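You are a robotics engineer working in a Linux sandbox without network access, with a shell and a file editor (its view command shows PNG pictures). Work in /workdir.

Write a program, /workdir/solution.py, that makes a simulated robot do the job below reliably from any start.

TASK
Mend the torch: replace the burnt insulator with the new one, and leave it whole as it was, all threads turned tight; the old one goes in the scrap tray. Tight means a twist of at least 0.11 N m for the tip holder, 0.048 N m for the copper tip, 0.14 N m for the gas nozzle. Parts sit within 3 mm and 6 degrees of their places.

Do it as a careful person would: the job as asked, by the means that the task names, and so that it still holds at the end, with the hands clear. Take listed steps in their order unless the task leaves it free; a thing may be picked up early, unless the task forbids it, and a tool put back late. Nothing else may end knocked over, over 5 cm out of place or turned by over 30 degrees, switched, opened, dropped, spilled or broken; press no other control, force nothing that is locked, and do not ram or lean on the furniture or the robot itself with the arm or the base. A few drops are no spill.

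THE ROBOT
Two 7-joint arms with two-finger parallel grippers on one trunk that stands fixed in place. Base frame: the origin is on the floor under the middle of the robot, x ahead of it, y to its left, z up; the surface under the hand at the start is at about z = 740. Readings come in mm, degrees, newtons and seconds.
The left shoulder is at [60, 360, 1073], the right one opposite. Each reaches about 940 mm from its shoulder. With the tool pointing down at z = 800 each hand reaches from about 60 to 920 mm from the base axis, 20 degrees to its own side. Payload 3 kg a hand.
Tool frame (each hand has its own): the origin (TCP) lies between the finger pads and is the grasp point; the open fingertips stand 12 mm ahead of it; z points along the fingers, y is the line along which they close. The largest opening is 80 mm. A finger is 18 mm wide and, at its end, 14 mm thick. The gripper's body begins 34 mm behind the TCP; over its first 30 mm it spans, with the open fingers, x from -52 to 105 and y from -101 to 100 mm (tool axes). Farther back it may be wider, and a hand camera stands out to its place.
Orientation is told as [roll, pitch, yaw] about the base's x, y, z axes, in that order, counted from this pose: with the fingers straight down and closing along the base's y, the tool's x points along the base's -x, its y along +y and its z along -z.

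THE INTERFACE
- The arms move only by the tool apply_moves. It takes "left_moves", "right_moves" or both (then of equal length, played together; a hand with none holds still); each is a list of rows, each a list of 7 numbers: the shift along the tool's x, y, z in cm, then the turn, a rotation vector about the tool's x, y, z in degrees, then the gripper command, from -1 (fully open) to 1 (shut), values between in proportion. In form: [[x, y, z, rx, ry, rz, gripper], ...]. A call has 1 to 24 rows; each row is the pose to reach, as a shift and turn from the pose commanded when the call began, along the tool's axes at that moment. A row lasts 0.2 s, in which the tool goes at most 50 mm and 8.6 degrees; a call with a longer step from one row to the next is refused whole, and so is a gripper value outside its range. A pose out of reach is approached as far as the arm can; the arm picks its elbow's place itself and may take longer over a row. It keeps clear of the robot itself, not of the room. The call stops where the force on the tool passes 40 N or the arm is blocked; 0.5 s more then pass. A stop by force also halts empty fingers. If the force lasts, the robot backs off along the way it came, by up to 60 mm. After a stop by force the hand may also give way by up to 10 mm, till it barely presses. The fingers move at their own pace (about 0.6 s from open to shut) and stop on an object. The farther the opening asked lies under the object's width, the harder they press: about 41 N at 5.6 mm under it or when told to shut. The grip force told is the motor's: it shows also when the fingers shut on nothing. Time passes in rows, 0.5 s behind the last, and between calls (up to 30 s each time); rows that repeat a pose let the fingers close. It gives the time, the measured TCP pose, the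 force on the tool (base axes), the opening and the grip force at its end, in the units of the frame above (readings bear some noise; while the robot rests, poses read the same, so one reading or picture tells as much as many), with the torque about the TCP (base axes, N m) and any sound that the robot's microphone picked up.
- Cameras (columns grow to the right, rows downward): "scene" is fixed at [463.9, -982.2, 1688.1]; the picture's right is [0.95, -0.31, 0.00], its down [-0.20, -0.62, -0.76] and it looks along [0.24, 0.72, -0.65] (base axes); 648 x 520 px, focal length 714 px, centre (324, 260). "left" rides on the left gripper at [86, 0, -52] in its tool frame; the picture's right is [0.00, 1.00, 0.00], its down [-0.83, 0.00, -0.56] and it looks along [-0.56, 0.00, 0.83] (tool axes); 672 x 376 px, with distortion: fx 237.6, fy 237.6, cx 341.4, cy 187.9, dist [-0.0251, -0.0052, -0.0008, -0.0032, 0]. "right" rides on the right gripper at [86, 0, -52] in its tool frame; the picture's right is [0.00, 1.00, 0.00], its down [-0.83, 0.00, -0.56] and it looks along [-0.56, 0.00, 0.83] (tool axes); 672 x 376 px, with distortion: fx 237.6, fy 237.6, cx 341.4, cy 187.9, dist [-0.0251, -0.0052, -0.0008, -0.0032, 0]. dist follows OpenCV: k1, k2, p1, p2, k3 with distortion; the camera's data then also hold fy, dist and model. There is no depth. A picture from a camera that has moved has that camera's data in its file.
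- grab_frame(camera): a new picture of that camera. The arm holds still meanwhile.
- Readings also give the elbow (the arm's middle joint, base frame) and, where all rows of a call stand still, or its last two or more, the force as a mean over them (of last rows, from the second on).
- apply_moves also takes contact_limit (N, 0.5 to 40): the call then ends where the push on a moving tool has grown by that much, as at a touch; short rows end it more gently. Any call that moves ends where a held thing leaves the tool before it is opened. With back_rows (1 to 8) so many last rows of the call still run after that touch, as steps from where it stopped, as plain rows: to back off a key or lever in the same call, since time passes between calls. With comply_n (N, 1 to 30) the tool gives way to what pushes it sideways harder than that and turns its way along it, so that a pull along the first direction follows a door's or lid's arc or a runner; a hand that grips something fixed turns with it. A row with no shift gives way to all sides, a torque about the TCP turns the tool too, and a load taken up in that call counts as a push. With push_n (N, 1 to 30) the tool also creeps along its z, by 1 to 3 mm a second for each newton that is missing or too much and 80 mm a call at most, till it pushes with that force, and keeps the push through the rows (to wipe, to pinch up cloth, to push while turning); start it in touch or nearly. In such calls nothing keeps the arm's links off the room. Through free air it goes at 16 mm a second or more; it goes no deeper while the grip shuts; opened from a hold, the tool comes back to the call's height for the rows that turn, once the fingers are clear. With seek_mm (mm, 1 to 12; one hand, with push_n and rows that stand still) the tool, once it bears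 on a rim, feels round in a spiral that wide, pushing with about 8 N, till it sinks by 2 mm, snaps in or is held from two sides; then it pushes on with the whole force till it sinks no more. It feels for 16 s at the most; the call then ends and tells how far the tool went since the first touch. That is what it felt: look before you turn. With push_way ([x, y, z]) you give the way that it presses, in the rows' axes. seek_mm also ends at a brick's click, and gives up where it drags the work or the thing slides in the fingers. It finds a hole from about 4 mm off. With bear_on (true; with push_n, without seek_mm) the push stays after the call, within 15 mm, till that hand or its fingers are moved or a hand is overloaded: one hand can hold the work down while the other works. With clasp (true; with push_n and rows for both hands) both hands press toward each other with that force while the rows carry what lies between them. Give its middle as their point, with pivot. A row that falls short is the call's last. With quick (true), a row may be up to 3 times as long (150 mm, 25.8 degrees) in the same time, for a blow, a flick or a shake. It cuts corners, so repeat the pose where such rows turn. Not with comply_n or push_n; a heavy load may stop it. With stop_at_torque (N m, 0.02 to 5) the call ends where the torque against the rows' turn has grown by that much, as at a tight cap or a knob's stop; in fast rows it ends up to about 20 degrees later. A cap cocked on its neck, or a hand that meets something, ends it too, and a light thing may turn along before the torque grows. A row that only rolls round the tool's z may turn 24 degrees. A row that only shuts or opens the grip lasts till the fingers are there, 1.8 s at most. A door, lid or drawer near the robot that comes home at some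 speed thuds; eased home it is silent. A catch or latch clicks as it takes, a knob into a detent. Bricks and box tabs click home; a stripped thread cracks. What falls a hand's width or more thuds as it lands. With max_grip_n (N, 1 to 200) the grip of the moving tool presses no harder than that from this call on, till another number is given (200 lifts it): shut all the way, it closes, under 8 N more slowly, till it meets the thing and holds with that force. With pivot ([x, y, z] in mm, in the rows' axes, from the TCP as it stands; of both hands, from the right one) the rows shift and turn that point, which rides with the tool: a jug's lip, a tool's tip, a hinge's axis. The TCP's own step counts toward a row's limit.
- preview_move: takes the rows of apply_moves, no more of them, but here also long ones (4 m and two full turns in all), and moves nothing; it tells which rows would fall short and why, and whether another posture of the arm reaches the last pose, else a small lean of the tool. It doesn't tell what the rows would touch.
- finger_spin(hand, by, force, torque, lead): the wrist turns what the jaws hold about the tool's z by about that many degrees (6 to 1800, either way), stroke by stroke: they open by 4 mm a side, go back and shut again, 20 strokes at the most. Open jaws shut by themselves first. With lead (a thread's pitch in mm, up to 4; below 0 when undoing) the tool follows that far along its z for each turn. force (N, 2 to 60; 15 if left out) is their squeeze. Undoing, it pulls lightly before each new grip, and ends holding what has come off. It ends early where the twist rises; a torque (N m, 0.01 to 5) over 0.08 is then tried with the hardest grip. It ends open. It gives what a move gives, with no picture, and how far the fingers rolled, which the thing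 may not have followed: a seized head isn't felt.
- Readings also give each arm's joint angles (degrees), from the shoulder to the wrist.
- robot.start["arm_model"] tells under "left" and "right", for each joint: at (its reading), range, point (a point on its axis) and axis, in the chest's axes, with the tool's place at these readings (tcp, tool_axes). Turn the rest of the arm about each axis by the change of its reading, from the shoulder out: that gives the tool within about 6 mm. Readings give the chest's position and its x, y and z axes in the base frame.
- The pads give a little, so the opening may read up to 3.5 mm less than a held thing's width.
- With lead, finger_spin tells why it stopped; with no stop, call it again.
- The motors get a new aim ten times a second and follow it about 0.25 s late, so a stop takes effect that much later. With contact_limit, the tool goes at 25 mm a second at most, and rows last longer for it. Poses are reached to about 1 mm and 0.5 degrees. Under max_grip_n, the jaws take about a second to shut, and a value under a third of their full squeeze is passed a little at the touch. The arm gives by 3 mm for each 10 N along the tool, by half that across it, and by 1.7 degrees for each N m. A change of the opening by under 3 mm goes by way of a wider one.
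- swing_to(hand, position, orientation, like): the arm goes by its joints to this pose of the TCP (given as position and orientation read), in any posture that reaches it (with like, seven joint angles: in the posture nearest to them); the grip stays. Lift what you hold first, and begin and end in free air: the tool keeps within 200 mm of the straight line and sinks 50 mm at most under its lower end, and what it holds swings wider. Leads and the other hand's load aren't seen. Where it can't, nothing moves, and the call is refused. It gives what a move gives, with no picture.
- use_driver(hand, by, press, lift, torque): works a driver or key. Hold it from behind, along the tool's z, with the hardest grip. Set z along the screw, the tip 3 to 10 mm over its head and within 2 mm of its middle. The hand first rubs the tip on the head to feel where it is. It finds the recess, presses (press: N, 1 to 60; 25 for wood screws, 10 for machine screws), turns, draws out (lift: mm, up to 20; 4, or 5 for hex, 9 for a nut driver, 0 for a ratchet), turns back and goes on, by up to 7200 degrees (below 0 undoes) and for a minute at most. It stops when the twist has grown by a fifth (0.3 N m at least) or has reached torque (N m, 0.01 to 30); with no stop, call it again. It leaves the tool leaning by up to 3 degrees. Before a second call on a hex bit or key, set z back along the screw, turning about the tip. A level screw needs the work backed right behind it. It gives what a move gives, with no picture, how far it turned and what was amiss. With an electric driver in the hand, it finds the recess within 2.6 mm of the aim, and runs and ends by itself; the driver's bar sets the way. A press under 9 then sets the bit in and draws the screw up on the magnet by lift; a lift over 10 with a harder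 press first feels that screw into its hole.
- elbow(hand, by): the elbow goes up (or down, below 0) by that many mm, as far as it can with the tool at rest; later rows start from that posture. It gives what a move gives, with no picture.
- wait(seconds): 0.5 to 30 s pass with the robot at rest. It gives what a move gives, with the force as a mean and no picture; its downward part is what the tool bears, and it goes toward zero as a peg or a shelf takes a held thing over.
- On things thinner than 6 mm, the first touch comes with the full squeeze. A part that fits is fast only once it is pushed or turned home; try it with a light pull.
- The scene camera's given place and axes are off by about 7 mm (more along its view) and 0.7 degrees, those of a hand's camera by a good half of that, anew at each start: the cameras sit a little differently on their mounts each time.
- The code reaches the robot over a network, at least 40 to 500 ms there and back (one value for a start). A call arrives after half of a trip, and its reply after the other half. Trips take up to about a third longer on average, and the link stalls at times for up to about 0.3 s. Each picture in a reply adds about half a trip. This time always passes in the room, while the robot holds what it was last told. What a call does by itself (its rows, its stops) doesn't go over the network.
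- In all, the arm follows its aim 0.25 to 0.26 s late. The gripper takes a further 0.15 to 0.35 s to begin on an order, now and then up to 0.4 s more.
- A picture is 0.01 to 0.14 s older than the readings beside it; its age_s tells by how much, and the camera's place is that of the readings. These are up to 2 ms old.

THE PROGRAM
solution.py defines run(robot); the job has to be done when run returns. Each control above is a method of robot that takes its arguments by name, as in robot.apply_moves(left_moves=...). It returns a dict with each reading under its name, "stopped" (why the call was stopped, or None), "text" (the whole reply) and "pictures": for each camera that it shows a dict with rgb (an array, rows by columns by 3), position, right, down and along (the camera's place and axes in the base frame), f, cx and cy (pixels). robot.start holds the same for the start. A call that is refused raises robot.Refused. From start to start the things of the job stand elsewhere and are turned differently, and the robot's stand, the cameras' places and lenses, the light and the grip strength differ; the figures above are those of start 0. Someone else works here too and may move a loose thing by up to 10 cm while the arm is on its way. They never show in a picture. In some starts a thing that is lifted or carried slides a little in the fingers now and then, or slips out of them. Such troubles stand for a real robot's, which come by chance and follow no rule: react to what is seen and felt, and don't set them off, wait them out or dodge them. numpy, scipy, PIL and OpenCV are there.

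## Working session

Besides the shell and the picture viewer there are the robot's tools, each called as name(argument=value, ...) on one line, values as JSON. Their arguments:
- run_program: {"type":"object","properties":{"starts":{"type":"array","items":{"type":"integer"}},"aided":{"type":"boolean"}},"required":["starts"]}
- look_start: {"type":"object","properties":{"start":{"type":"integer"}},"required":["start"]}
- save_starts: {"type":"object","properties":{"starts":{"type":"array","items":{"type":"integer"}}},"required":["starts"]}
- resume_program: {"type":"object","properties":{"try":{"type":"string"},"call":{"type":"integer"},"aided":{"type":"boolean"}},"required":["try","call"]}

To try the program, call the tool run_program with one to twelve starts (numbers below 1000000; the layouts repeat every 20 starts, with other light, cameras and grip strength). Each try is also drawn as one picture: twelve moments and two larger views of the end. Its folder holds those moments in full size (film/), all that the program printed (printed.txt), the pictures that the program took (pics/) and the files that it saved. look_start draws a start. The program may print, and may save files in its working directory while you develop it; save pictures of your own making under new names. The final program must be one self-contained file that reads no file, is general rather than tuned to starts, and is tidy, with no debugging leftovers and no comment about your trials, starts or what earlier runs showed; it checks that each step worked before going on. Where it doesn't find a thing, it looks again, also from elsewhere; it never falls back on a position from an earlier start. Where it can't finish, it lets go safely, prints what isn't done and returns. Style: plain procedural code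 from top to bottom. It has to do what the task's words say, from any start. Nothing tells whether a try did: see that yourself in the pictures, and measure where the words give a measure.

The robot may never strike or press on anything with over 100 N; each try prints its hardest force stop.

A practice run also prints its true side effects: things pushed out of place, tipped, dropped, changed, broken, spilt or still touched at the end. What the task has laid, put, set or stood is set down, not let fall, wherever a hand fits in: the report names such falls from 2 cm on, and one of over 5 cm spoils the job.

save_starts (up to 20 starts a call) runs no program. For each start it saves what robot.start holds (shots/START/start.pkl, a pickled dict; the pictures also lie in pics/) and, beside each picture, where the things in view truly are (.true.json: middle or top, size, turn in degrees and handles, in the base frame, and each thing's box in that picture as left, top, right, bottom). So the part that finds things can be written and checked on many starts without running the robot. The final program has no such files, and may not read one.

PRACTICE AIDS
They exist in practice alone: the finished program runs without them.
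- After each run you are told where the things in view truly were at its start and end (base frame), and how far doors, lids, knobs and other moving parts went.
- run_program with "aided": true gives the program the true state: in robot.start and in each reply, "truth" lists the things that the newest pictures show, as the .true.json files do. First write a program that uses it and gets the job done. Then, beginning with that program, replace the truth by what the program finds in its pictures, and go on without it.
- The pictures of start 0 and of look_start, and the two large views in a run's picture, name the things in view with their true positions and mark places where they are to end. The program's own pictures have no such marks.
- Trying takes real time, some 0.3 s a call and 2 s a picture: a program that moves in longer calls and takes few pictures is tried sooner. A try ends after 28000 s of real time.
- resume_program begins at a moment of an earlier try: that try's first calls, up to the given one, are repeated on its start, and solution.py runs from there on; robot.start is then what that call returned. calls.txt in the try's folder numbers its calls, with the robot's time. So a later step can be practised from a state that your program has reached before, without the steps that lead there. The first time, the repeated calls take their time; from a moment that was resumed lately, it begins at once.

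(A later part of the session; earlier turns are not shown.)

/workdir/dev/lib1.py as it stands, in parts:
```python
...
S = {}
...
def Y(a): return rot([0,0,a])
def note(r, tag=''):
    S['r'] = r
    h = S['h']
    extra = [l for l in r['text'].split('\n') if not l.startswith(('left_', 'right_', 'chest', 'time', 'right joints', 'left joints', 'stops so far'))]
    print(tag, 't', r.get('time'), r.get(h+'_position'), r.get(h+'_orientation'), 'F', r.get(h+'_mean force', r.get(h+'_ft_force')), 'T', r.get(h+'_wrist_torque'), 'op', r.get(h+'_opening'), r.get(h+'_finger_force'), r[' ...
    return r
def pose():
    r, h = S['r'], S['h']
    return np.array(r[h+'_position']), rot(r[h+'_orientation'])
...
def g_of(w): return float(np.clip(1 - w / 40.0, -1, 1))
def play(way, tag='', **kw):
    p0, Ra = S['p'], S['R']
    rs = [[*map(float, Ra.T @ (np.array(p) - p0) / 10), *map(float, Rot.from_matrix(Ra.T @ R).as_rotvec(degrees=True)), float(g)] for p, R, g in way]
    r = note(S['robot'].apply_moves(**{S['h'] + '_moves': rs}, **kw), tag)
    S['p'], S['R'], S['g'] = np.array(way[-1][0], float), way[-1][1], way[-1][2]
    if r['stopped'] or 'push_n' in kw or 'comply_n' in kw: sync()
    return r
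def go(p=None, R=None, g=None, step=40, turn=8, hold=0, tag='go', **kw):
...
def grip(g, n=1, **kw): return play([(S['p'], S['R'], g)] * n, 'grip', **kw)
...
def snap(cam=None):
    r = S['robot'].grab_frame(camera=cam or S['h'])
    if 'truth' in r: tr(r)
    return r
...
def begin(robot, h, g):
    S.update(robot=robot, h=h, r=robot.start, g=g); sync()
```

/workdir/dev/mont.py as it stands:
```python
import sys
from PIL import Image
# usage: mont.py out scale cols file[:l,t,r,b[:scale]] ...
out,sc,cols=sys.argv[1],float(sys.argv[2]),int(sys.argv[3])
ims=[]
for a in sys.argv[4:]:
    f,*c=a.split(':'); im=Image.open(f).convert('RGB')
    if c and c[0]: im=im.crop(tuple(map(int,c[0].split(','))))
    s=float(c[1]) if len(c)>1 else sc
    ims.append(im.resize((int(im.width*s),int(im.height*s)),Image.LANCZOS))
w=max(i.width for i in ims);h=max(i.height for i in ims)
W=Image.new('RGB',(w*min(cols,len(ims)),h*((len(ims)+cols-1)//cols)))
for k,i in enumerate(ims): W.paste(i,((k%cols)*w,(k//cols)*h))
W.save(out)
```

resume_program(try="007_start0", call=73, aided=true)

```text
start 0: the program ran to its end; ended at 338 s after 38 calls; force stops 0; side effects: tn burnt is still touched; picture: runs/008_start0/film.png
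truly, at the start (base frame, mm): new insulator middle [674.0, -246.0, 746.0], turned 96.0 degrees; gas nozzle middle [760.0, -100.0, 847.0], turned -90.0 degrees; scrap top [766.0, 59.0, 744.0], turned -178.0 degrees; scrap tray middle [766.0, 59.0, 755.0], turned -178.0 degrees
truly, at the end (base frame, mm): new insulator middle [674.0, -246.0, 746.0], turned 96.0 degrees; gas diffuser middle [619.0, -37.0, 747.0], turned -90.0 degrees; tip holder middle [620.0, -300.0, 754.0], turned 72.0 degrees; copper tip middle [620.0, -300.0, 780.0], turned 72.0 degrees; gas nozzle middle [619.0, -102.0, 781.0], turned -105.0 degrees; burnt insulator middle [732.0, -101.0, 852.0], turned -90.0 degrees; scrap top [766.0, 59.0, 744.0], turned -178.0 degrees; scrap tray middle [766.0, 59.0, 755.0], turned -178.0 degrees; leaflet middle [1011.0, -127.0, 873.0], turned -70.0 degrees
 the tool got"]
  truth nins [674, -246, 746] y96 t0; gdif [619, -37, 747] y-90 t0; thol [620, -300, 754] y72 t0; ctip [620, -300, 780] y72 t0; gnoz [619, -102, 781] y-105 t0; bins [760, -100, 824] y-90 t0
grip t 321.3 [620.8, -300.0, 766.5] [0.1, -0.1, 0.3] F [-0.1, 0.25, -0.3] T [-0.01, 0.01, -0.02] op 30.1 0.0  
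go t 322.7 [620.5, -301.5, 826.1] [0.1, -0.2, 0.3] F [0.0, 0.3, 0.0] T [0.04, 0.02, -0.01] op 30.1 0.0  
go t 323.7 [622.2, -300.4, 902.0] [0.1, -0.2, 0.3] F [0.1, 0.0, -0.7] T [0.01, 0.03, 0.01] op 30.1 0.1  
  truth nins [674, -246, 746] y96 t0; gdif [619, -37, 747] y-90 t0; thol [620, -300, 754] y72 t0; ctip [620, -300, 780] y72 t0; gnoz [619, -102, 781] y-105 t0; bins [760, -100, 824] y-90 t0
go t 325.9 [762.7, -102.1, 898.4] [-0.1, 0.2, 0.1] F [0.2, 0.1, 0.6] T [-0.01, 0.03, 0.04] op 30.1 0.0  
go t 327.5 [761.3, -100.6, 830.2] [-0.3, -0.2, 0.2] F [0.1, 0.0, 1.7] T [0.04, 0.0, 0.0] op 32.2 0.1  
wig t 329.1 [759.9, -100.2, 831.4] [-0.3, -0.1, 0.2] F [-0.1, -0.8, -0.4] T [0.02, 0.01, -0.01] op 32.2 0.1  
   err [-0.1 -0.2 -0.6]
  truth nins [674, -246, 746] y96 t0; gdif [619, -37, 747] y-90 t0; thol [620, -300, 754] y72 t0; ctip [620, -300, 780] y72 t0; gnoz [619, -102, 781] y-105 t0; bins [760, -100, 824] y-90 t0
grip t 331.1 [760.3, -99.2, 831.4] [-0.3, -0.1, 0.2] F [-0.08, -0.13, 0.03] T [0.01, 0.0, -0.04] op 20.0 20.8  
go t 331.9 [760.1, -100.0, 834.0] [-0.3, -0.1, 0.2] F [-0.3, 0.1, 0.4] T [0.04, 0.01, 0.01] op 20.0 20.6  
go t 332.7 [760.4, -100.1, 838.4] [-0.3, -0.1, 0.2] F [0.7, -0.1, 0.3] T [-0.05, -0.02, -0.03] op 20.0 20.5  
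go t 333.5 [760.0, -100.1, 840.4] [-0.3, -0.1, 0.2] F [-0.7, -0.1, 0.2] T [0.03, -0.02, 0.02] op 20.0 20.8  
go t 334.3 [759.8, -100.1, 843.6] [-0.3, -0.1, 0.2] F [0.5, -0.1, -0.1] T [-0.02, 0.01, 0.01] op 20.0 20.5  
go t 335.1 [759.9, -100.4, 847.4] [-0.2, -0.2, 0.2] F [2.4, 1.3, -0.9] T [0.03, -0.04, -0.01] op 20.0 20.6  
go t 336.5 [760.3, -100.5, 866.0] [-0.3, -0.1, 0.2] F [0.0, -0.1, 0.5] T [0.0, 0.01, -0.02] op 20.0 20.8  
  truth nins [674, -246, 746] y96 t0; gdif [619, -37, 747] y-90 t0; thol [620, -300, 754] y72 t0; ctip [620, -300, 780] y72 t0; gnoz [619, -102, 781] y-105 t0; bins [760, -100, 859] y-90 t0
go t 337.7 [732.6, -101.3, 859.2] [0.0, 0.0, 0.2] F [-0.3, -0.1, -0.4] T [-0.01, 0.02, 0.04] op 20.0 20.4  
  truth nins [674, -246, 746] y96 t0; gdif [619, -37, 747] y-90 t0; thol [620, -300, 754] y72 t0; ctip [620, -300, 780] y72 t0; gnoz [619, -102, 781] y-105 t0; bins [732, -101, 852] y-90 t0
```

```bash
cd /workdir/runs/008_start0; cut -c1-250 printed.txt | head -14;  P=($(ls pics/*right.png | tail -9)); python3 /workdir/dev/mont.py /tmp/c.png 1.5 3 $(for p in ${P[@]}; do echo $p:140,76,540,376; done)
```

```text
go t 215.8 [760.4, -99.4, 857.4] [0.0, 0.2, 60.2] F [1.63, 2.41, 1.95] T [0.03, 0.03, 0.02] op 12.5 41.3  
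spin {'by': -720, 'lead': -1.25} t 278.8 [760.2, -99.9, 861.3] [0.4, 0.0, 60.7] F [0.03, 0.1, 0.03] T [0.0, 0.0, -0.03] op 21.3 0.0  ['fingers rolled: -720.0', 'strokes: 6']
  truth nins [674, -246, 746] y96 t0; gdif [619, -37, 747] y-90 t0; thol [760, -100, 849] y-47 t0; ctip [760, -100, 874] y-47 t0; gnoz [619, -102, 781] y-105 t0; bins [760, -100, 824] y-90 t0
spin {'by': -720, 'lead': -1.25} t 301.8 [759.4, -100.6, 867.6] [-0.3, -0.4, -128.6] F [0.1, -0.3, -0.1] T [-0.01, -0.01, 0.01] op 12.4 12.5 it has come off its thread and is still held ['fingers rolled: -350.0', 'strokes: 3', 'stopped: it has come o
  truth nins [674, -246, 746] y96 t0; gdif [619, -37, 747] y-90 t0; thol [760, -100, 855] y-57 t0; ctip [760, -100, 880] y-57 t0; gnoz [619, -102, 781] y-105 t0; bins [760, -100, 824] y-90 t0
grip t 302.9 [759.4, -100.6, 867.2] [-0.3, -0.4, -128.6] F [0.33, 0.0, -0.57] T [0.0, 0.01, 0.01] op 11.8 38.5  
go t 304.5 [759.3, -100.8, 896.8] [-0.3, -0.4, -128.6] F [0.5, -0.4, -0.1] T [0.04, 0.0, -0.02] op 11.8 38.2  
  truth nins [674, -246, 746] y96 t0; gdif [619, -37, 747] y-90 t0; thol [759, -100, 884] y-57 t0; ctip [760, -100, 910] y-57 t0; gnoz [619, -102, 781] y-105 t0; bins [760, -100, 824] y-90 t0
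go t 305.7 [701.7, -101.5, 900.1] [-0.2, -0.4, -128.6] F [0.2, -0.6, -0.6] T [0.04, 0.03, -0.01] op 11.8 38.7  
go t 307.1 [699.6, -99.3, 901.0] [-0.1, 0.0, 170.5] F [-0.6, 1.0, 0.4] T [-0.05, 0.02, 0.03] op 11.8 38.6  
go t 308.9 [699.3, -100.4, 900.0] [0.1, -0.1, 80.6] F [-0.7, 0.4, -0.9] T [0.02, -0.02, 0.0] op 11.8 38.3  
go t 310.6 [699.9, -100.0, 899.7] [0.0, -0.1, 0.2] F [-0.1, -0.4, -0.1] T [0.01, 0.02, 0.01] op 11.8 38.5  
go t 311.4 [721.1, -98.2, 881.2] [0.1, -0.2, 0.3] F [0.1, -0.2, 0.3] T [-0.02, -0.01, 0.0] op 11.8 38.9  
  truth nins [674, -246, 746] y96 t0; gdif [619, -37, 747] y-90 t0; thol [720, -98, 868] y72 t0; ctip [720, -98, 894] y72 t0; gnoz [619, -102, 781] y-105 t0; bins [760, -100, 824] y-90 t0
```

View /tmp/c.png

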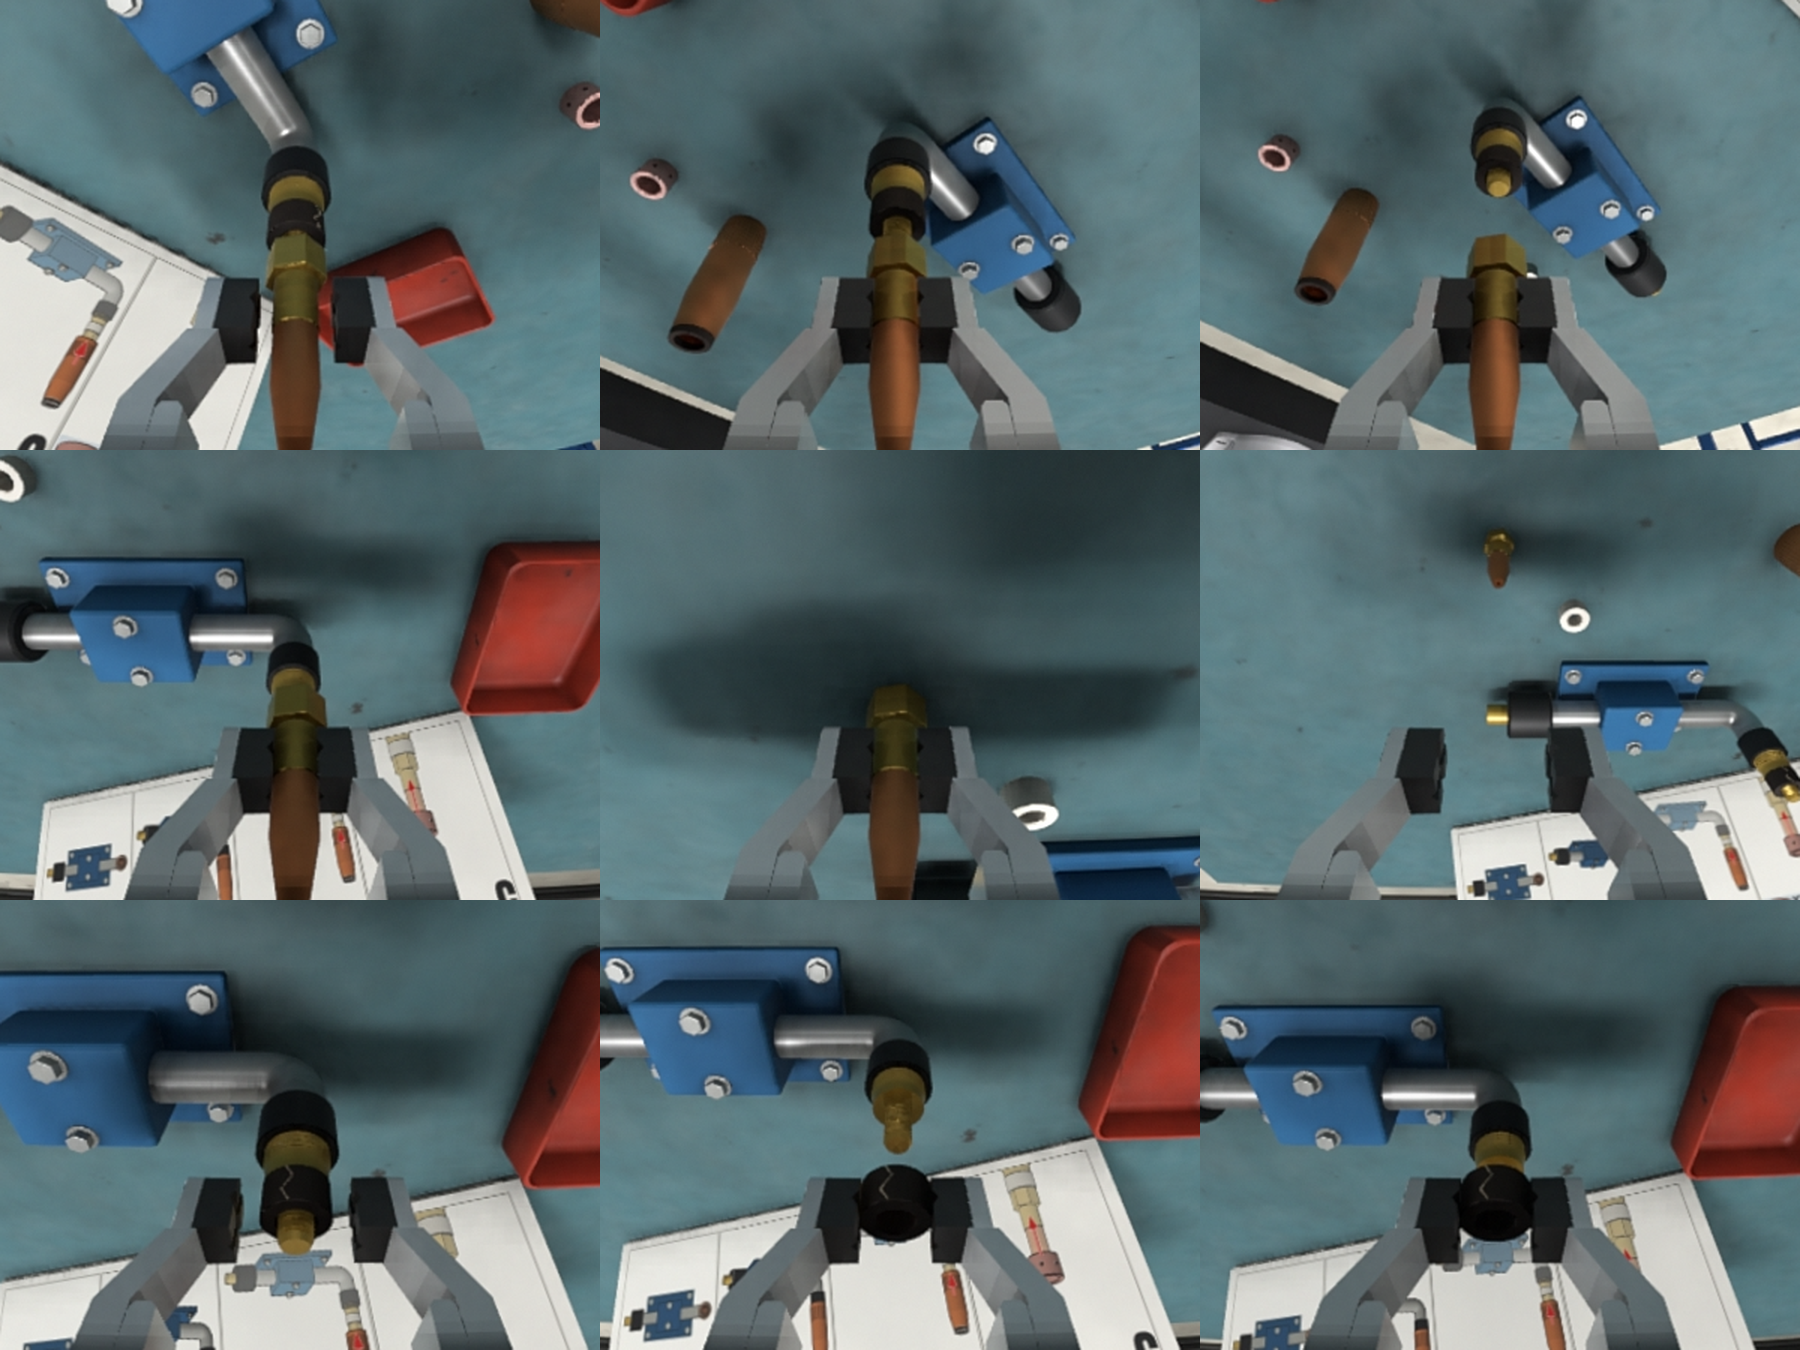

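```bash
cd /workdir/runs/008_start0; tail -1 calls.txt; cd /workdir/dev; sed -i "s/r\['stopped'\] or '', extra or '')/(r['stopped'] or '')[:90], [e[:200] for e in extra if e != r['stopped']] or '')/" lib1.py; cat >> lib1.py <<'EOF'
def settle(tol=0.35, n=5):
    goal = S['p'].copy()
    for i in range(n):
        e = goal - pose()[0]
        if np.linalg.norm(e[:2]) < tol and abs(e[2]) < 1: break
        p, R, g = S['p'], S['R'], S['g']
        way = [(goal + e * a, R, g) for a in (1, 0.5, 0, 0)]
        play(way, 'settle')
    print('   err', np.round(pose()[0] - goal, 1), i)
def torque(n=4):
    T = [S['robot'].wait(seconds=0.5)[S['h'] + '_wrist_torque'][2] for i in range(n)]
    print('   Tz', T, round(float(np.mean(T)), 3))
def stroke(a0, a1, dz, gopen, gshut=1, turn=22, **kw):
    p = S['p'].copy(); now = S['yaw']
    way = [(p, Y(now), gopen)] * 2
    n = int(np.ceil(abs(a0 - now) / 22))
    way += [(p, Y(now + (a0 - now) * k / n), gopen) for k in range(1, n + 1)]
    way += [(p, Y(a0), gshut)] * 2
    n = int(np.ceil(abs(a1 - a0) / turn))
    way += [(p + [0, 0, dz * k / n], Y(a0 + (a1 - a0) * k / n), gshut) for k in range(1, n + 1)]
    S['yaw'] = a1
    return play(way, 'stroke', **kw)
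EOF
cat > e7.py <<'EOF'
def run(robot):
    begin(robot, 'right', 1)
    go([732,-100,920], Y(0)); go([766,59,920]); go([766,59,780]); go([766,59,750], step=3, contact_limit=3)
    grip(g_of(30),2); go([766,59,920]); snap()
    go([674,-246,920]); go([674,-246,790], Y(0), g=g_of(36)); go([674,-246,754], step=10); settle(); grip(1,2,max_grip_n=20)
    go([674,-246,790],step=10); go([674,-246,900]); go([760,-100,900]); go([760,-100,858]); settle(); snap()
    go([760,-100,826], step=3, contact_limit=4); snap()
    grip(g_of(32),2); go([760,-100,900]); snap()
    go([620,-300,900]); go([620,-300,820],g=g_of(28)); settle(); go([620,-300,766.5],step=10); settle(); grip(1,2,max_grip_n=25)
    go([620,-300,800],step=10); go([620,-300,900]); go([760,-100,900]); go([760,-100,872], Y(60)); settle(); snap()
    go([760,-100,855], step=2, contact_limit=4); snap()
    z = pose()[0][2]
    S['p'] = np.array([760,-100,z-1.5]); 
EOF
sed -i '$d' e7.py; cat >> e7.py <<'EOF'
    go([760,-100,z-1.0], Y(60))
    go([760,-100,z-1.5], Y(-60), turn=15); S['yaw']=-60; snap()
    for i in range(9):
        r = stroke(60,-60,-0.5,g_of(21), stop_at_torque=0.1)
        if r['stopped']: break
        if i%3==2: snap()
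    snap()
EOF
cat lib1.py e7.py > ../solution.py
```

```text
111 337.8 s grab_frame
```

resume_program(try="008_start0", call=111, aided=true)

```text
start 0: the program ran to its end; ended at 471 s after 73 calls; force stops 1, the hardest at 40 N; side effects: tn holder is still touched; picture: runs/009_start0/film.png
truly, at the start (base frame, mm): new insulator middle [674.0, -246.0, 746.0], turned 96.0 degrees; gas nozzle middle [760.0, -100.0, 847.0], turned -90.0 degrees; scrap top [766.0, 59.0, 744.0], turned -178.0 degrees; scrap tray middle [766.0, 59.0, 755.0], turned -178.0 degrees
truly, at the end (base frame, mm): new insulator middle [690.0, -241.0, 746.0], turned 97.0 degrees; gas diffuser middle [619.0, -37.0, 747.0], turned -90.0 degrees; tip holder middle [760.0, -100.0, 845.0], turned 32.0 degrees; copper tip middle [760.0, -100.0, 871.0], turned 32.0 degrees; gas nozzle middle [619.0, -102.0, 781.0], turned -105.0 degrees; burnt insulator middle [756.0, 39.0, 750.0], turned -90.0 degrees; scrap top [766.0, 60.0, 744.0], turned -178.0 degrees; scrap tray middle [766.0, 60.0, 755.0], turned -178.0 degrees; leaflet middle [1011.0, -127.0, 873.0], turned -70.0 degrees
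4, -0.5] T [-0.01, -0.02, 0.02] op 12.3 24.4 stopped in row 7 (right hand): the force on the tool changed by as much as was asked; the  
  truth nins [690, -241, 746] y97 t0; gdif [619, -37, 747] y-90 t0; thol [760, -100, 850] y132 t0; ctip [760, -100, 876] y132 t0; gnoz [619, -102, 781] y-105 t0; bins [756, 39, 750] y-90 t0
go t 417.9 [759.7, -100.2, 861.8] [0.0, 0.0, 60.1] F [0.2, 0.1, 0.1] T [-0.01, -0.02, 0.0] op 12.3 24.3  
go t 420.1 [759.7, -99.7, 861.3] [-0.2, 0.0, -59.8] F [-7.6, -2.5, 5.3] T [0.03, 0.01, 0.03] op 12.3 24.1  
  truth nins [690, -241, 746] y97 t0; gdif [619, -37, 747] y-90 t0; thol [760, -100, 849] y12 t0; ctip [760, -100, 875] y12 t0; gnoz [619, -102, 781] y-105 t0; bins [756, 39, 750] y-90 t0
stroke t 425.9 [760.5, -101.2, 859.3] [0.2, 0.0, -59.8] F [2.9, -0.3, -0.5] T [-0.01, 0.01, -0.01] op 12.2 23.9  
stroke t 430.9 [760.4, -100.4, 859.1] [0.0, 0.1, -59.8] F [-0.4, -0.3, 0.8] T [0.02, 0.01, 0.0] op 12.3 21.5  
stroke t 436.2 [760.2, -100.0, 858.8] [0.0, 0.0, -59.9] F [-1.4, -3.7, 1.2] T [0.01, 0.01, 0.02] op 12.2 21.7  
  truth nins [690, -241, 746] y97 t0; gdif [619, -37, 747] y-90 t0; thol [760, -100, 848] y16 t0; ctip [760, -100, 874] y16 t0; gnoz [619, -102, 781] y-105 t0; bins [756, 39, 750] y-90 t0
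stroke t 441.9 [760.6, -101.1, 858.2] [0.0, -0.1, -60.0] F [-2.9, -2.8, 0.5] T [0.06, -0.03, -0.01] op 12.2 24.6  
stroke t 447.7 [760.3, -100.6, 857.7] [-0.1, 0.0, -59.7] F [-2.2, -2.3, 0.4] T [0.01, 0.0, -0.06] op 12.2 22.7  
stroke t 453.5 [760.1, -99.9, 856.7] [0.1, 0.0, -59.7] F [-4.1, -1.2, 0.9] T [-0.02, -0.03, -0.02] op 12.4 23.8  
  truth nins [690, -241, 746] y97 t0; gdif [619, -37, 747] y-90 t0; thol [760, -100, 847] y31 t0; ctip [760, -100, 872] y31 t0; gnoz [619, -102, 781] y-105 t0; bins [756, 39, 750] y-90 t0
stroke t 459.5 [760.3, -100.9, 856.3] [0.1, 0.0, -60.1] F [-4.0, -2.0, 3.1] T [0.01, 0.08, 0.03] op 12.1 22.2  
stroke t 465.1 [760.2, -100.8, 855.8] [0.0, -0.1, -60.0] F [-4.2, -3.1, 3.6] T [0.0, 0.05, 0.01] op 12.1 24.1  
stroke t 470.7 [760.3, -100.4, 855.6] [0.1, -0.1, -59.7] F [0.1, -1.3, -0.8] T [-0.02, -0.01, -0.02] op 12.4 23.9  
  truth nins [690, -241, 746] y97 t0; gdif [619, -37, 747] y-90 t0; thol [760, -100, 845] y32 t0; ctip [760, -100, 871] y32 t0; gnoz [619, -102, 781] y-105 t0; bins [756, 39, 750] y-90 t0
  truth nins [690, -241, 746] y97 t0; gdif [619, -37, 747] y-90 t0; thol [760, -100, 845] y32 t0; ctip [760, -100, 871] y32 t0; gnoz [619, -102, 781] y-105 t0; bins [756, 39, 750] y-90 t0
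```

```bash
cd /workdir/runs/009_start0; sed 's/nins \[674, -246, 746\] y96 t0; //; s/gdif \[619, -37, 747\] y-90 t0; //; s/gnoz \[619, -102, 781\] y-105 t0; //' printed.txt | cut -c1-190 | grep -v '^go.*, 9[0-9][0-9]\.[0-9]\] \[' | head -60; tail -3 calls.txt
```

```text
go t 343.5 [758.7, 38.1, 794.1] [0.0, -0.3, 0.2] F [0.5, -0.2, -0.4] T [0.01, 0.0, 0.01] op 19.9 20.3  ['right hand out of reach, approached as far as the arm can: row 4 (row 4: the arm is s
go t 345.3 [757.3, 37.4, 782.2] [-0.1, -0.3, 0.2] F [0.8, -0.3, 1.6] T [-0.01, -0.02, 0.04] op 19.9 20.3 stopped in row 6 (right hand): the force on the tool changed by as much as was asked;
grip t 346.7 [756.7, 39.0, 782.3] [-0.1, -0.3, 0.2] F [0.1, -0.14, 0.36] T [0.03, -0.01, -0.02] op 29.7 0.1  
go t 347.7 [757.0, 42.7, 804.9] [-0.1, -0.3, 0.2] F [0.0, 0.5, 0.6] T [-0.02, -0.02, 0.01] op 29.9 0.0  ['right hand out of reach, approached as far as the arm can: row 1 (row 1: the arm is 
  truth thol [620, -300, 754] y72 t0; ctip [620, -300, 780] y72 t0; bins [756, 39, 750] y-90 t0
go t 350.6 [663.9, -263.2, 805.4] [0.2, -0.3, -0.2] F [0.9, -1.3, 0.5] T [0.04, 0.02, -0.02] op 29.9 0.0  
go t 351.8 [664.4, -263.8, 764.1] [0.2, -0.2, 0.0] F [-0.4, 0.8, 0.3] T [0.01, -0.03, 0.04] op 36.1 0.0 stopped in row 3 (right hand): the force on the tool passed its limit at 40 N (the rea
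go t 353.0 [676.1, -248.8, 763.8] [0.7, -0.9, -0.2] F [-3.2, -5.2, 21.0] T [0.41, -0.11, 0.03] op 35.0 0.0  
settle t 354.4 [677.4, -247.0, 763.5] [0.9, -1.0, -0.2] F [-3.1, -4.0, 23.1] T [0.41, -0.1, 0.01] op 35.6 0.1  
settle t 355.8 [677.4, -247.0, 763.6] [0.8, -0.9, -0.2] F [-2.5, -4.6, 19.3] T [0.39, -0.11, 0.02] op 35.6 0.1  
settle t 357.2 [677.4, -247.1, 763.6] [0.8, -0.9, -0.2] F [-0.3, -2.3, 18.6] T [0.33, -0.1, -0.07] op 35.7 0.0  
settle t 358.6 [677.4, -247.1, 763.5] [0.9, -1.0, -0.2] F [-1.4, -2.1, 20.2] T [0.35, -0.1, -0.05] op 35.7 0.1  
settle t 360.1 [677.4, -247.0, 763.5] [0.9, -1.0, -0.2] F [-3.4, -4.8, 23.7] T [0.43, -0.09, 0.01] op 35.5 0.0  
   err [ 3.4 -1.   9.5] 4
grip t 362.4 [678.2, -243.2, 764.0] [0.6, -0.9, 0.2] F [-1.38, 2.14, 21.15] T [0.06, -0.1, 0.01] op 0.0 31.9  
go t 363.9 [674.7, -245.9, 788.7] [0.3, -0.1, 0.1] F [-1.1, -0.5, 0.1] T [-0.01, 0.01, 0.01] op 0.0 32.3  
go t 367.7 [760.5, -99.6, 859.7] [0.2, -0.3, 0.0] F [-0.3, -0.9, 0.6] T [-0.03, 0.02, -0.01] op 0.0 31.5  
settle t 369.1 [760.3, -100.6, 858.0] [0.1, -0.3, 0.0] F [0.1, 0.0, 0.4] T [0.01, -0.01, 0.0] op 0.0 32.0  
settle t 370.5 [760.4, -100.0, 857.7] [0.1, -0.3, 0.0] F [-0.1, -0.8, -0.4] T [0.02, 0.01, -0.01] op 0.0 31.3  
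settle t 371.9 [760.2, -100.5, 857.6] [0.1, -0.3, 0.0] F [-0.1, -0.4, -0.4] T [-0.01, 0.01, -0.03] op 0.0 32.2  
settle t 373.4 [760.5, -100.1, 857.8] [0.1, -0.3, 0.0] F [0.1, 0.2, 0.0] T [-0.04, 0.0, 0.02] op 0.0 31.9  
settle t 374.7 [760.5, -100.1, 857.8] [0.1, -0.3, 0.0] F [0.0, 0.1, -0.3] T [0.0, 0.02, 0.04] op 0.0 32.0  
   err [ 0.5 -0.1 -0.2] 4
  truth nins [690, -241, 746] y97 t0; thol [620, -300, 754] y72 t0; ctip [620, -300, 780] y72 t0; bins [756, 39, 750] y-90 t0
go t 376.6 [760.5, -99.9, 849.4] [0.1, -0.3, 0.0] F [0.1, 0.1, -0.7] T [-0.02, -0.03, 0.0] op 0.0 31.9 stopped in row 5 (right hand): the force on the tool changed by as much as was asked; t
  truth nins [690, -241, 746] y97 t0; thol [620, -300, 754] y72 t0; ctip [620, -300, 780] y72 t0; bins [756, 39, 750] y-90 t0
grip t 378.2 [761.3, -101.4, 849.2] [0.1, -0.3, 0.0] F [-0.02, -0.17, 0.01] T [-0.03, -0.02, 0.02] op 32.0 0.1  
go t 379.2 [759.4, -99.4, 899.5] [0.1, -0.3, 0.0] F [0.1, -0.5, -0.6] T [0.01, 0.01, 0.01] op 32.0 0.1  
  truth nins [690, -241, 746] y97 t0; thol [620, -300, 754] y72 t0; ctip [620, -300, 780] y72 t0; bins [756, 39, 750] y-90 t0
go t 381.4 [619.4, -299.4, 898.8] [0.3, -0.4, 0.0] F [-0.3, 0.5, -0.8] T [0.0, -0.05, 0.02] op 32.0 0.1  
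go t 382.9 [618.6, -301.2, 821.0] [0.1, -0.2, -0.1] F [-0.7, -0.3, -0.4] T [-0.01, -0.01, -0.02] op 28.0 0.1  
settle t 384.3 [619.9, -301.1, 820.8] [0.1, -0.2, -0.1] F [0.9, 1.1, 0.6] T [-0.01, 0.01, 0.0] op 28.0 0.1  
settle t 385.7 [620.2, -300.3, 818.6] [0.1, -0.2, -0.1] F [-0.1, 0.1, -0.1] T [0.02, -0.02, 0.0] op 28.0 0.0  
settle t 387.1 [620.8, -300.1, 819.4] [0.1, -0.2, -0.1] F [0.3, -0.4, 0.2] T [-0.01, 0.01, 0.0] op 28.0 0.1  
settle t 388.5 [620.1, -301.0, 818.3] [0.1, -0.2, -0.1] F [-0.5, 0.4, -0.2] T [0.02, -0.01, -0.01] op 28.0 0.1  
settle t 389.9 [620.1, -300.9, 819.5] [0.1, -0.2, -0.1] F [0.6, 0.4, 1.2] T [-0.02, 0.02, 0.0] op 28.0 0.0  
   err [ 0.1 -0.9 -0.5] 4
go t 391.8 [621.4, -299.9, 766.7] [0.1, -0.2, -0.1] F [0.4, -1.5, -0.6] T [0.03, 0.0, 0.0] op 28.0 0.1  
settle t 393.2 [620.0, -300.2, 765.1] [0.1, -0.2, -0.1] F [-0.2, 0.4, -0.1] T [0.02, -0.01, 0.04] op 28.0 0.1  
settle t 394.6 [620.0, -300.2, 765.4] [0.1, -0.2, -0.1] F [-1.5, 0.0, -0.4] T [0.02, 0.02, -0.02] op 28.0 0.0  
settle t 396.0 [620.0, -300.0, 764.7] [0.1, -0.2, -0.1] F [0.6, 0.9, -0.1] T [-0.01, 0.01, 0.0] op 28.0 0.1  
settle t 397.4 [620.3, -299.7, 764.8] [0.1, -0.2, -0.1] F [-0.3, 0.4, 0.4] T [0.0, 0.02, 0.0] op 28.0 0.0  
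settle t 398.8 [619.6, -299.6, 766.2] [0.1, -0.2, -0.1] F [-0.1, -0.3, -0.2] T [-0.02, 0.0, 0.0] op 28.0 0.0  
   err [-0.4  0.4 -0.3] 4
grip t 400.8 [620.0, -299.6, 765.7] [0.1, -0.2, -0.1] F [0.06, 0.13, 0.07] T [-0.01, -0.02, -0.02] op 12.3 24.2  
go t 402.2 [619.3, -300.7, 797.4] [0.2, -0.1, 0.0] F [-0.9, -0.9, -1.1] T [-0.02, -0.04, 0.01] op 12.3 24.0  
go t 403.6 [619.5, -300.5, 897.4] [0.1, -0.2, -0.1] F [-0.5, 0.1, -1.0] T [-0.01, 0.0, -0.01] op 12.3 24.4  
go t 405.6 [757.4, -98.0, 898.0] [0.1, -0.2, -0.1] F [-0.1, 0.4, -0.2] T [0.01, -0.02, -0.01] op 12.3 24.3  
go t 407.8 [760.5, -99.6, 871.3] [0.0, 0.0, 59.8] F [-0.1, -0.5, -0.9] T [0.0, -0.05, 0.04] op 12.3 24.6  
settle t 409.2 [761.3, -100.2, 870.8] [0.0, 0.0, 59.6] F [-0.4, 0.4, -0.4] T [-0.01, -0.01, 0.0] op 12.3 23.8  
settle t 410.6 [760.9, -99.9, 871.0] [0.0, 0.0, 59.6] F [-0.2, 0.2, 0.1] T [0.01, 0.01, 0.0] op 12.3 24.5  
settle t 412.0 [760.4, -100.5, 871.6] [0.0, 0.0, 59.6] F [0.0, -0.6, -0.6] T [0.01, 0.04, -0.02] op 12.3 24.3  
settle t 413.4 [760.1, -99.3, 871.3] [0.0, 0.0, 59.6] F [0.1, -0.2, -0.5] T [-0.03, 0.04, 0.01] op 12.3 24.0  
settle t 414.8 [760.8, -100.5, 870.7] [0.0, 0.0, 59.6] F [-0.3, 0.0, -0.9] T [0.02, -0.01, 0.0] op 12.3 24.6  
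   err [ 0.8 -0.5 -1.3] 4
  truth nins [690, -241, 746] y97 t0; thol [761, -100, 859] y132 t0; ctip [761, -100, 885] y132 t0; bins [756, 39, 750] y-90 t0
go t 416.9 [759.7, -100.2, 861.8] [0.0, 0.0, 59.6] F [0.0, -0.4, -0.5] T [-0.01, -0.02, 0.02] op 12.3 24.4 stopped in row 7 (right hand): the force on the tool changed by as much as was aske
  truth nins [690, -241, 746] y97 t0; thol [760, -100, 850] y132 t0; ctip [760, -100, 876] y132 t0; bins [756, 39, 750] y-90 t0
go t 417.9 [759.7, -100.2, 861.8] [0.0, 0.0, 60.1] F [0.2, 0.1, 0.1] T [-0.01, -0.02, 0.0] op 12.3 24.3  
go t 420.1 [759.7, -99.7, 861.3] [-0.2, 0.0, -59.8] F [-7.6, -2.5, 5.3] T [0.03, 0.01, 0.03] op 12.3 24.1  
182 470.7 s apply_moves
183 470.8 s grab_frame
184 471.1 s grab_frame
```

```bash
cd /workdir/dev; cat > e8.py <<'EOF'
def run(robot):
    begin(robot, 'right', 1)
    S['R']=Y(-60); S['p']=np.array([760,-100,855.6]); S['yaw']=-60
    r = stroke(60,-30,-0.3,g_of(21), stop_at_torque=0.1); snap()
    a = S['r']['right_orientation'][2]
    for k in range(12):
        a -= 5
        go([760,-100,855.3], Y(a)); snap()
    torque()
    for f in (32, 41):
        S['yaw']=a
        stroke(40,39,0,g_of(21), max_grip_n=f); a=39
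        for k in range(5):
            a -= 4
            go([760,-100,855.3], Y(a)); 
        torque(); snap()
    grip(g_of(25),2); go([760,-100,900]); snap()
EOF
cat lib1.py e8.py > ../solution.py
```

```text
(no output)
```

resume_program(try="009_start0", call=182, aided=true)

```text
start 0: the program ran to its end; ended at 519 s after 55 calls; force stops 1, the hardest at 40 N; side effects: none; picture: runs/010_start0/film.png
truly, at the start (base frame, mm): new insulator middle [674.0, -246.0, 746.0], turned 96.0 degrees; gas nozzle middle [760.0, -100.0, 847.0], turned -90.0 degrees; scrap top [766.0, 59.0, 744.0], turned -178.0 degrees; scrap tray middle [766.0, 59.0, 755.0], turned -178.0 degrees
truly, at the end (base frame, mm): new insulator middle [690.0, -241.0, 746.0], turned 97.0 degrees; gas diffuser middle [619.0, -37.0, 747.0], turned -90.0 degrees; tip holder middle [760.0, -100.0, 844.0], turned -163.0 degrees; copper tip middle [760.0, -100.0, 870.0], turned -163.0 degrees; gas nozzle middle [619.0, -102.0, 781.0], turned -105.0 degrees; burnt insulator middle [756.0, 39.0, 750.0], turned -90.0 degrees; scrap top [766.0, 60.0, 744.0], turned -178.0 degrees; scrap tray middle [766.0, 60.0, 755.0], turned -178.0 degrees; leaflet middle [1011.0, -127.0, 873.0], turned -70.0 degrees
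0 t0
go t 487.7 [759.9, -99.8, 855.0] [0.0, 0.0, -89.2] F [-3.1, 0.4, 1.0] T [-0.02, -0.07, 0.0] op 12.2 21.7  
  truth nins [690, -241, 746] y97 t0; gdif [619, -37, 747] y-90 t0; thol [760, -100, 844] y-122 t0; ctip [760, -100, 870] y-122 t0; gnoz [619, -102, 781] y-105 t0; bins [756, 39, 750] y-90 t0
   Tz [0.0, 0.01, 0.01, -0.03] -0.002
stroke t 496.5 [760.8, -99.1, 855.3] [0.0, 0.2, 39.5] F [-2.9, -0.3, 0.1] T [-0.01, -0.09, 0.03] op 12.6 28.3  
go t 497.4 [760.8, -99.1, 855.3] [-0.1, 0.1, 35.4] F [-0.3, -1.6, -0.7] T [-0.02, 0.01, -0.01] op 12.6 27.9  
go t 498.2 [760.9, -99.2, 855.3] [0.0, 0.1, 31.4] F [0.9, 1.7, 0.2] T [-0.03, 0.03, 0.02] op 12.6 28.2  
go t 499.0 [760.9, -99.3, 855.2] [0.0, 0.1, 27.5] F [0.4, 0.2, -0.6] T [0.0, 0.0, -0.03] op 12.6 28.5  
go t 499.8 [761.0, -99.4, 855.2] [0.0, 0.2, 23.4] F [-3.5, -0.3, 1.0] T [-0.06, -0.04, -0.04] op 12.6 28.3  
go t 500.6 [761.0, -99.4, 855.2] [0.0, 0.2, 19.3] F [-0.4, 0.3, 0.2] T [-0.03, -0.05, -0.01] op 12.6 28.1  
   Tz [-0.03, 0.0, -0.05, 0.01] -0.018
  truth nins [690, -241, 746] y97 t0; gdif [619, -37, 747] y-90 t0; thol [760, -100, 844] y-142 t0; ctip [760, -100, 870] y-142 t0; gnoz [619, -102, 781] y-105 t0; bins [756, 39, 750] y-90 t0
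stroke t 507.9 [760.7, -99.2, 855.3] [0.0, 0.1, 39.2] F [0.1, 0.0, -0.3] T [0.0, -0.01, -0.03] op 12.0 40.9  
go t 508.8 [760.7, -99.2, 855.3] [0.0, 0.2, 35.5] F [-3.2, 1.0, -0.8] T [-0.02, 0.03, 0.0] op 12.0 41.1  
go t 509.6 [760.7, -99.3, 855.3] [0.0, 0.1, 31.6] F [-0.6, 1.1, 0.6] T [-0.02, 0.01, -0.02] op 12.0 41.2  
go t 510.4 [760.8, -99.4, 855.3] [0.0, 0.2, 27.3] F [-4.1, -0.8, 1.5] T [-0.03, 0.01, 0.02] op 12.0 40.5  
go t 511.2 [760.8, -99.4, 855.3] [0.0, 0.2, 23.4] F [0.3, 0.7, 0.2] T [-0.02, -0.01, -0.02] op 12.0 41.5  
go t 512.0 [760.8, -99.5, 855.3] [0.0, 0.1, 19.4] F [0.1, -0.4, 0.2] T [-0.04, 0.02, 0.03] op 12.0 41.3  
   Tz [0.01, 0.02, -0.01, -0.02] -0.0
  truth nins [690, -241, 746] y97 t0; gdif [619, -37, 747] y-90 t0; thol [760, -100, 844] y-163 t0; ctip [760, -100, 870] y-163 t0; gnoz [619, -102, 781] y-105 t0; bins [756, 39, 750] y-90 t0
grip t 518.0 [760.8, -99.5, 855.3] [0.0, 0.1, 19.4] F [-0.09, 0.08, 0.0] T [-0.02, 0.01, 0.02] op 25.0 0.2  
go t 519.0 [760.9, -101.5, 898.9] [0.0, 0.1, 19.4] F [1.1, -0.2, -0.8] T [0.0, 0.02, 0.02] op 25.0 0.2  
  truth nins [690, -241, 746] y97 t0; gdif [619, -37, 747] y-90 t0; thol [760, -100, 844] y-163 t0; ctip [760, -100, 870] y-163 t0; gnoz [619, -102, 781] y-105 t0; bins [756, 39, 750] y-90 t0
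```

```bash
cd /workdir/runs/010_start0; sed 's/nins [^;]*; //; s/gdif [^;]*; //; s/gnoz [^;]*; //; s/; bins.*//' printed.txt | cut -c1-190 | head -26
```

```text
stroke t 475.9 [760.0, -100.0, 855.3] [0.2, 0.1, -29.5] F [-2.0, 1.1, 0.4] T [0.02, -0.03, 0.0] op 12.2 21.8  
  truth thol [760, -100, 845] y-62 t0; ctip [760, -100, 870] y-62 t0
go t 476.9 [760.0, -100.0, 855.3] [0.1, 0.1, -34.1] F [-6.7, 0.7, 0.5] T [-0.01, -0.04, 0.01] op 12.2 22.4  
  truth thol [760, -100, 845] y-67 t0; ctip [760, -100, 870] y-67 t0
go t 477.8 [760.0, -100.0, 855.2] [0.1, 0.1, -39.2] F [-4.0, 0.0, 0.3] T [0.0, -0.05, 0.01] op 12.2 22.3  
  truth thol [760, -100, 845] y-72 t0; ctip [760, -100, 870] y-72 t0
go t 478.8 [759.9, -99.8, 855.2] [0.1, 0.1, -44.1] F [-3.8, -0.1, 0.3] T [0.01, -0.04, 0.0] op 12.2 22.8  
  truth thol [760, -100, 845] y-77 t0; ctip [760, -100, 870] y-77 t0
go t 479.8 [759.9, -99.9, 855.2] [0.1, 0.1, -49.3] F [-1.3, 0.3, -0.1] T [-0.03, -0.02, 0.0] op 12.2 22.0  
  truth thol [760, -100, 845] y-82 t0; ctip [760, -100, 870] y-82 t0
go t 480.9 [759.9, -99.8, 855.2] [0.2, 0.1, -54.2] F [-0.5, -0.3, 2.1] T [0.0, 0.01, 0.01] op 12.2 22.5  
  truth thol [760, -100, 845] y-87 t0; ctip [760, -100, 870] y-87 t0
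go t 481.9 [759.9, -99.8, 855.1] [0.2, 0.1, -59.3] F [-1.7, -0.2, 3.9] T [-0.03, 0.01, -0.01] op 12.2 22.5  
  truth thol [760, -100, 845] y-92 t0; ctip [760, -100, 870] y-92 t0
go t 482.9 [759.9, -99.8, 855.1] [0.2, 0.0, -63.9] F [0.1, 0.1, 2.3] T [-0.03, 0.02, 0.02] op 12.2 21.9  
  truth thol [760, -100, 845] y-97 t0; ctip [760, -100, 870] y-97 t0
go t 483.9 [759.9, -99.8, 855.1] [0.2, 0.0, -69.4] F [0.7, -0.1, 2.1] T [0.0, -0.01, 0.01] op 12.2 22.2  
  truth thol [760, -100, 844] y-103 t0; ctip [760, -100, 870] y-102 t0
go t 484.8 [759.9, -99.8, 855.1] [0.1, 0.0, -74.0] F [-2.1, -0.2, 2.6] T [0.02, -0.03, 0.03] op 12.2 22.2  
  truth thol [760, -100, 844] y-107 t0; ctip [760, -100, 870] y-107 t0
go t 485.8 [759.9, -99.8, 855.1] [0.0, 0.0, -79.3] F [-3.5, 0.2, -0.2] T [-0.01, -0.04, -0.01] op 12.2 22.2  
  truth thol [760, -100, 844] y-112 t0; ctip [760, -100, 870] y-112 t0
go t 486.7 [759.9, -99.8, 855.0] [0.0, 0.0, -84.3] F [-3.0, -0.4, 0.7] T [0.02, -0.06, 0.02] op 12.2 22.1  
  truth thol [760, -100, 844] y-117 t0; ctip [760, -100, 870] y-117 t0
go t 487.7 [759.9, -99.8, 855.0] [0.0, 0.0, -89.2] F [-3.1, 0.4, 1.0] T [-0.02, -0.07, 0.0] op 12.2 21.7  
  truth thol [760, -100, 844] y-122 t0; ctip [760, -100, 870] y-122 t0
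```

```bash
cd /workdir/dev; cat > e8.py <<'EOF'
def run(robot):
    begin(robot, 'right', 1)
    S['R']=Y(-60); S['p']=np.array([760,-100,855.6]); S['yaw']=-60
    r = stroke(60,-60,-0.3,g_of(21), stop_at_torque=0.1); snap()
    r = stroke(90,30,-0.3,g_of(21), stop_at_torque=0.1); snap()
    a = S['r']['right_orientation'][2]
    for k in range(20):
        a -= 6
        go([760,-100,855.], Y(a))
        if k%4==3: snap()
    torque()
    for f in (32, 41):
        S['yaw']=a
        stroke(40,39,0,g_of(21), max_grip_n=f); a=39
        for k in range(5):
            a -= 6
            go([760,-100,855.], Y(a)); 
        torque(); snap()
    grip(g_of(25),2); go([760,-100,900]); snap()
EOF
cat lib1.py e8.py > ../solution.py
```

```text
(no output)
```

resume_program(try="009_start0", call=182, aided=true)

```text
start 0: the program ran to its end; ended at 531 s after 58 calls; force stops 0; side effects: none; picture: runs/011_start0/film.png
truly, at the start (base frame, mm): new insulator middle [674.0, -246.0, 746.0], turned 96.0 degrees; gas nozzle middle [760.0, -100.0, 847.0], turned -90.0 degrees; scrap top [766.0, 59.0, 744.0], turned -178.0 degrees; scrap tray middle [766.0, 59.0, 755.0], turned -178.0 degrees
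truly, at the end (base frame, mm): new insulator middle [690.0, -241.0, 746.0], turned 97.0 degrees; gas diffuser middle [619.0, -37.0, 747.0], turned -90.0 degrees; tip holder middle [760.0, -100.0, 844.0], turned 131.0 degrees; copper tip middle [760.0, -100.0, 870.0], turned 131.0 degrees; gas nozzle middle [619.0, -102.0, 781.0], turned -105.0 degrees; burnt insulator middle [756.0, 39.0, 750.0], turned -90.0 degrees; scrap top [766.0, 60.0, 744.0], turned -178.0 degrees; scrap tray middle [766.0, 60.0, 755.0], turned -178.0 degrees; leaflet middle [1011.0, -127.0, 873.0], turned -70.0 degrees
.01, 0.03] op 12.2 22.2  
go t 498.8 [760.1, -99.9, 854.3] [-0.2, -0.1, -89.0] F [-3.4, -2.7, 0.2] T [-0.01, -0.01, 0.08] op 12.2 22.9  
  truth nins [690, -241, 746] y97 t0; gdif [619, -37, 747] y-90 t0; thol [760, -100, 844] y131 t0; ctip [760, -100, 870] y131 t0; gnoz [619, -102, 781] y-105 t0; bins [756, 39, 750] y-90 t0
   Tz [0.09, 0.1, 0.11, 0.1] 0.1
stroke t 507.8 [760.7, -99.2, 855.2] [0.0, 0.0, 39.6] F [0.1, 2.3, 1.9] T [0.03, 0.0, 0.06] op 12.4 29.3  
go t 508.6 [760.3, -99.6, 855.2] [0.0, -0.1, 33.5] F [-1.1, 1.0, 2.2] T [0.01, 0.0, 0.04] op 12.4 29.1  
go t 509.4 [760.2, -99.7, 855.1] [0.0, -0.1, 27.5] F [-0.3, 1.2, 4.0] T [0.0, 0.02, 0.0] op 12.4 27.7  
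go t 510.2 [760.1, -100.0, 855.4] [0.0, 0.0, 21.6] F [-3.0, 0.5, 1.1] T [0.0, 0.01, 0.1] op 12.4 27.3  
go t 511.1 [760.6, -99.8, 855.4] [0.0, 0.0, 15.6] F [-2.4, 1.5, 1.2] T [-0.06, 0.02, 0.16] op 12.4 27.8  
go t 511.9 [760.7, -99.9, 855.0] [0.0, 0.1, 9.7] F [-1.9, 2.1, -0.6] T [-0.04, -0.02, 0.15] op 12.2 28.5  
   Tz [0.11, 0.12, 0.08, 0.1] 0.103
  truth nins [690, -241, 746] y97 t0; gdif [619, -37, 747] y-90 t0; thol [760, -100, 844] y131 t0; ctip [760, -100, 870] y131 t0; gnoz [619, -102, 781] y-105 t0; bins [756, 39, 750] y-90 t0
stroke t 519.7 [760.0, -99.9, 854.6] [0.0, 0.0, 39.5] F [-0.3, 0.3, 0.0] T [0.02, 0.04, 0.14] op 12.1 41.0  
go t 520.5 [760.2, -99.8, 854.6] [0.0, 0.0, 33.2] F [-2.8, 1.4, 0.0] T [0.02, 0.02, 0.02] op 12.4 40.5  
go t 521.3 [759.7, -100.1, 854.6] [0.1, -0.1, 27.3] F [1.0, 2.8, -0.1] T [-0.02, -0.04, 0.01] op 12.1 41.6  
go t 522.2 [760.1, -99.9, 854.6] [0.0, -0.1, 21.5] F [1.1, 2.6, -0.5] T [-0.04, 0.03, 0.17] op 12.1 40.8  
go t 523.1 [759.6, -100.1, 854.6] [0.0, -0.2, 15.7] F [-0.6, 2.1, 0.0] T [-0.01, -0.02, 0.24] op 12.2 40.7  
go t 523.9 [760.0, -100.0, 854.6] [0.0, -0.1, 9.9] F [-2.4, 2.7, 0.9] T [0.03, 0.04, 0.18] op 12.1 41.3  
   Tz [0.13, 0.16, 0.16, 0.08] 0.133
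  truth nins [690, -241, 746] y97 t0; gdif [619, -37, 747] y-90 t0; thol [760, -100, 844] y131 t0; ctip [760, -100, 870] y131 t0; gnoz [619, -102, 781] y-105 t0; bins [756, 39, 750] y-90 t0
grip t 529.7 [760.5, -100.9, 854.5] [0.0, -0.1, 9.5] F [-1.03, 0.27, 0.12] T [0.02, -0.01, 0.0] op 25.5 0.1  
go t 530.7 [758.9, -102.6, 899.0] [0.0, -0.1, 9.5] F [0.7, -0.2, -0.1] T [-0.02, -0.01, -0.03] op 25.5 0.0  
  truth nins [690, -241, 746] y97 t0; gdif [619, -37, 747] y-90 t0; thol [760, -100, 844] y131 t0; ctip [760, -100, 870] y131 t0; gnoz [619, -102, 781] y-105 t0; bins [756, 39, 750] y-90 t0
```

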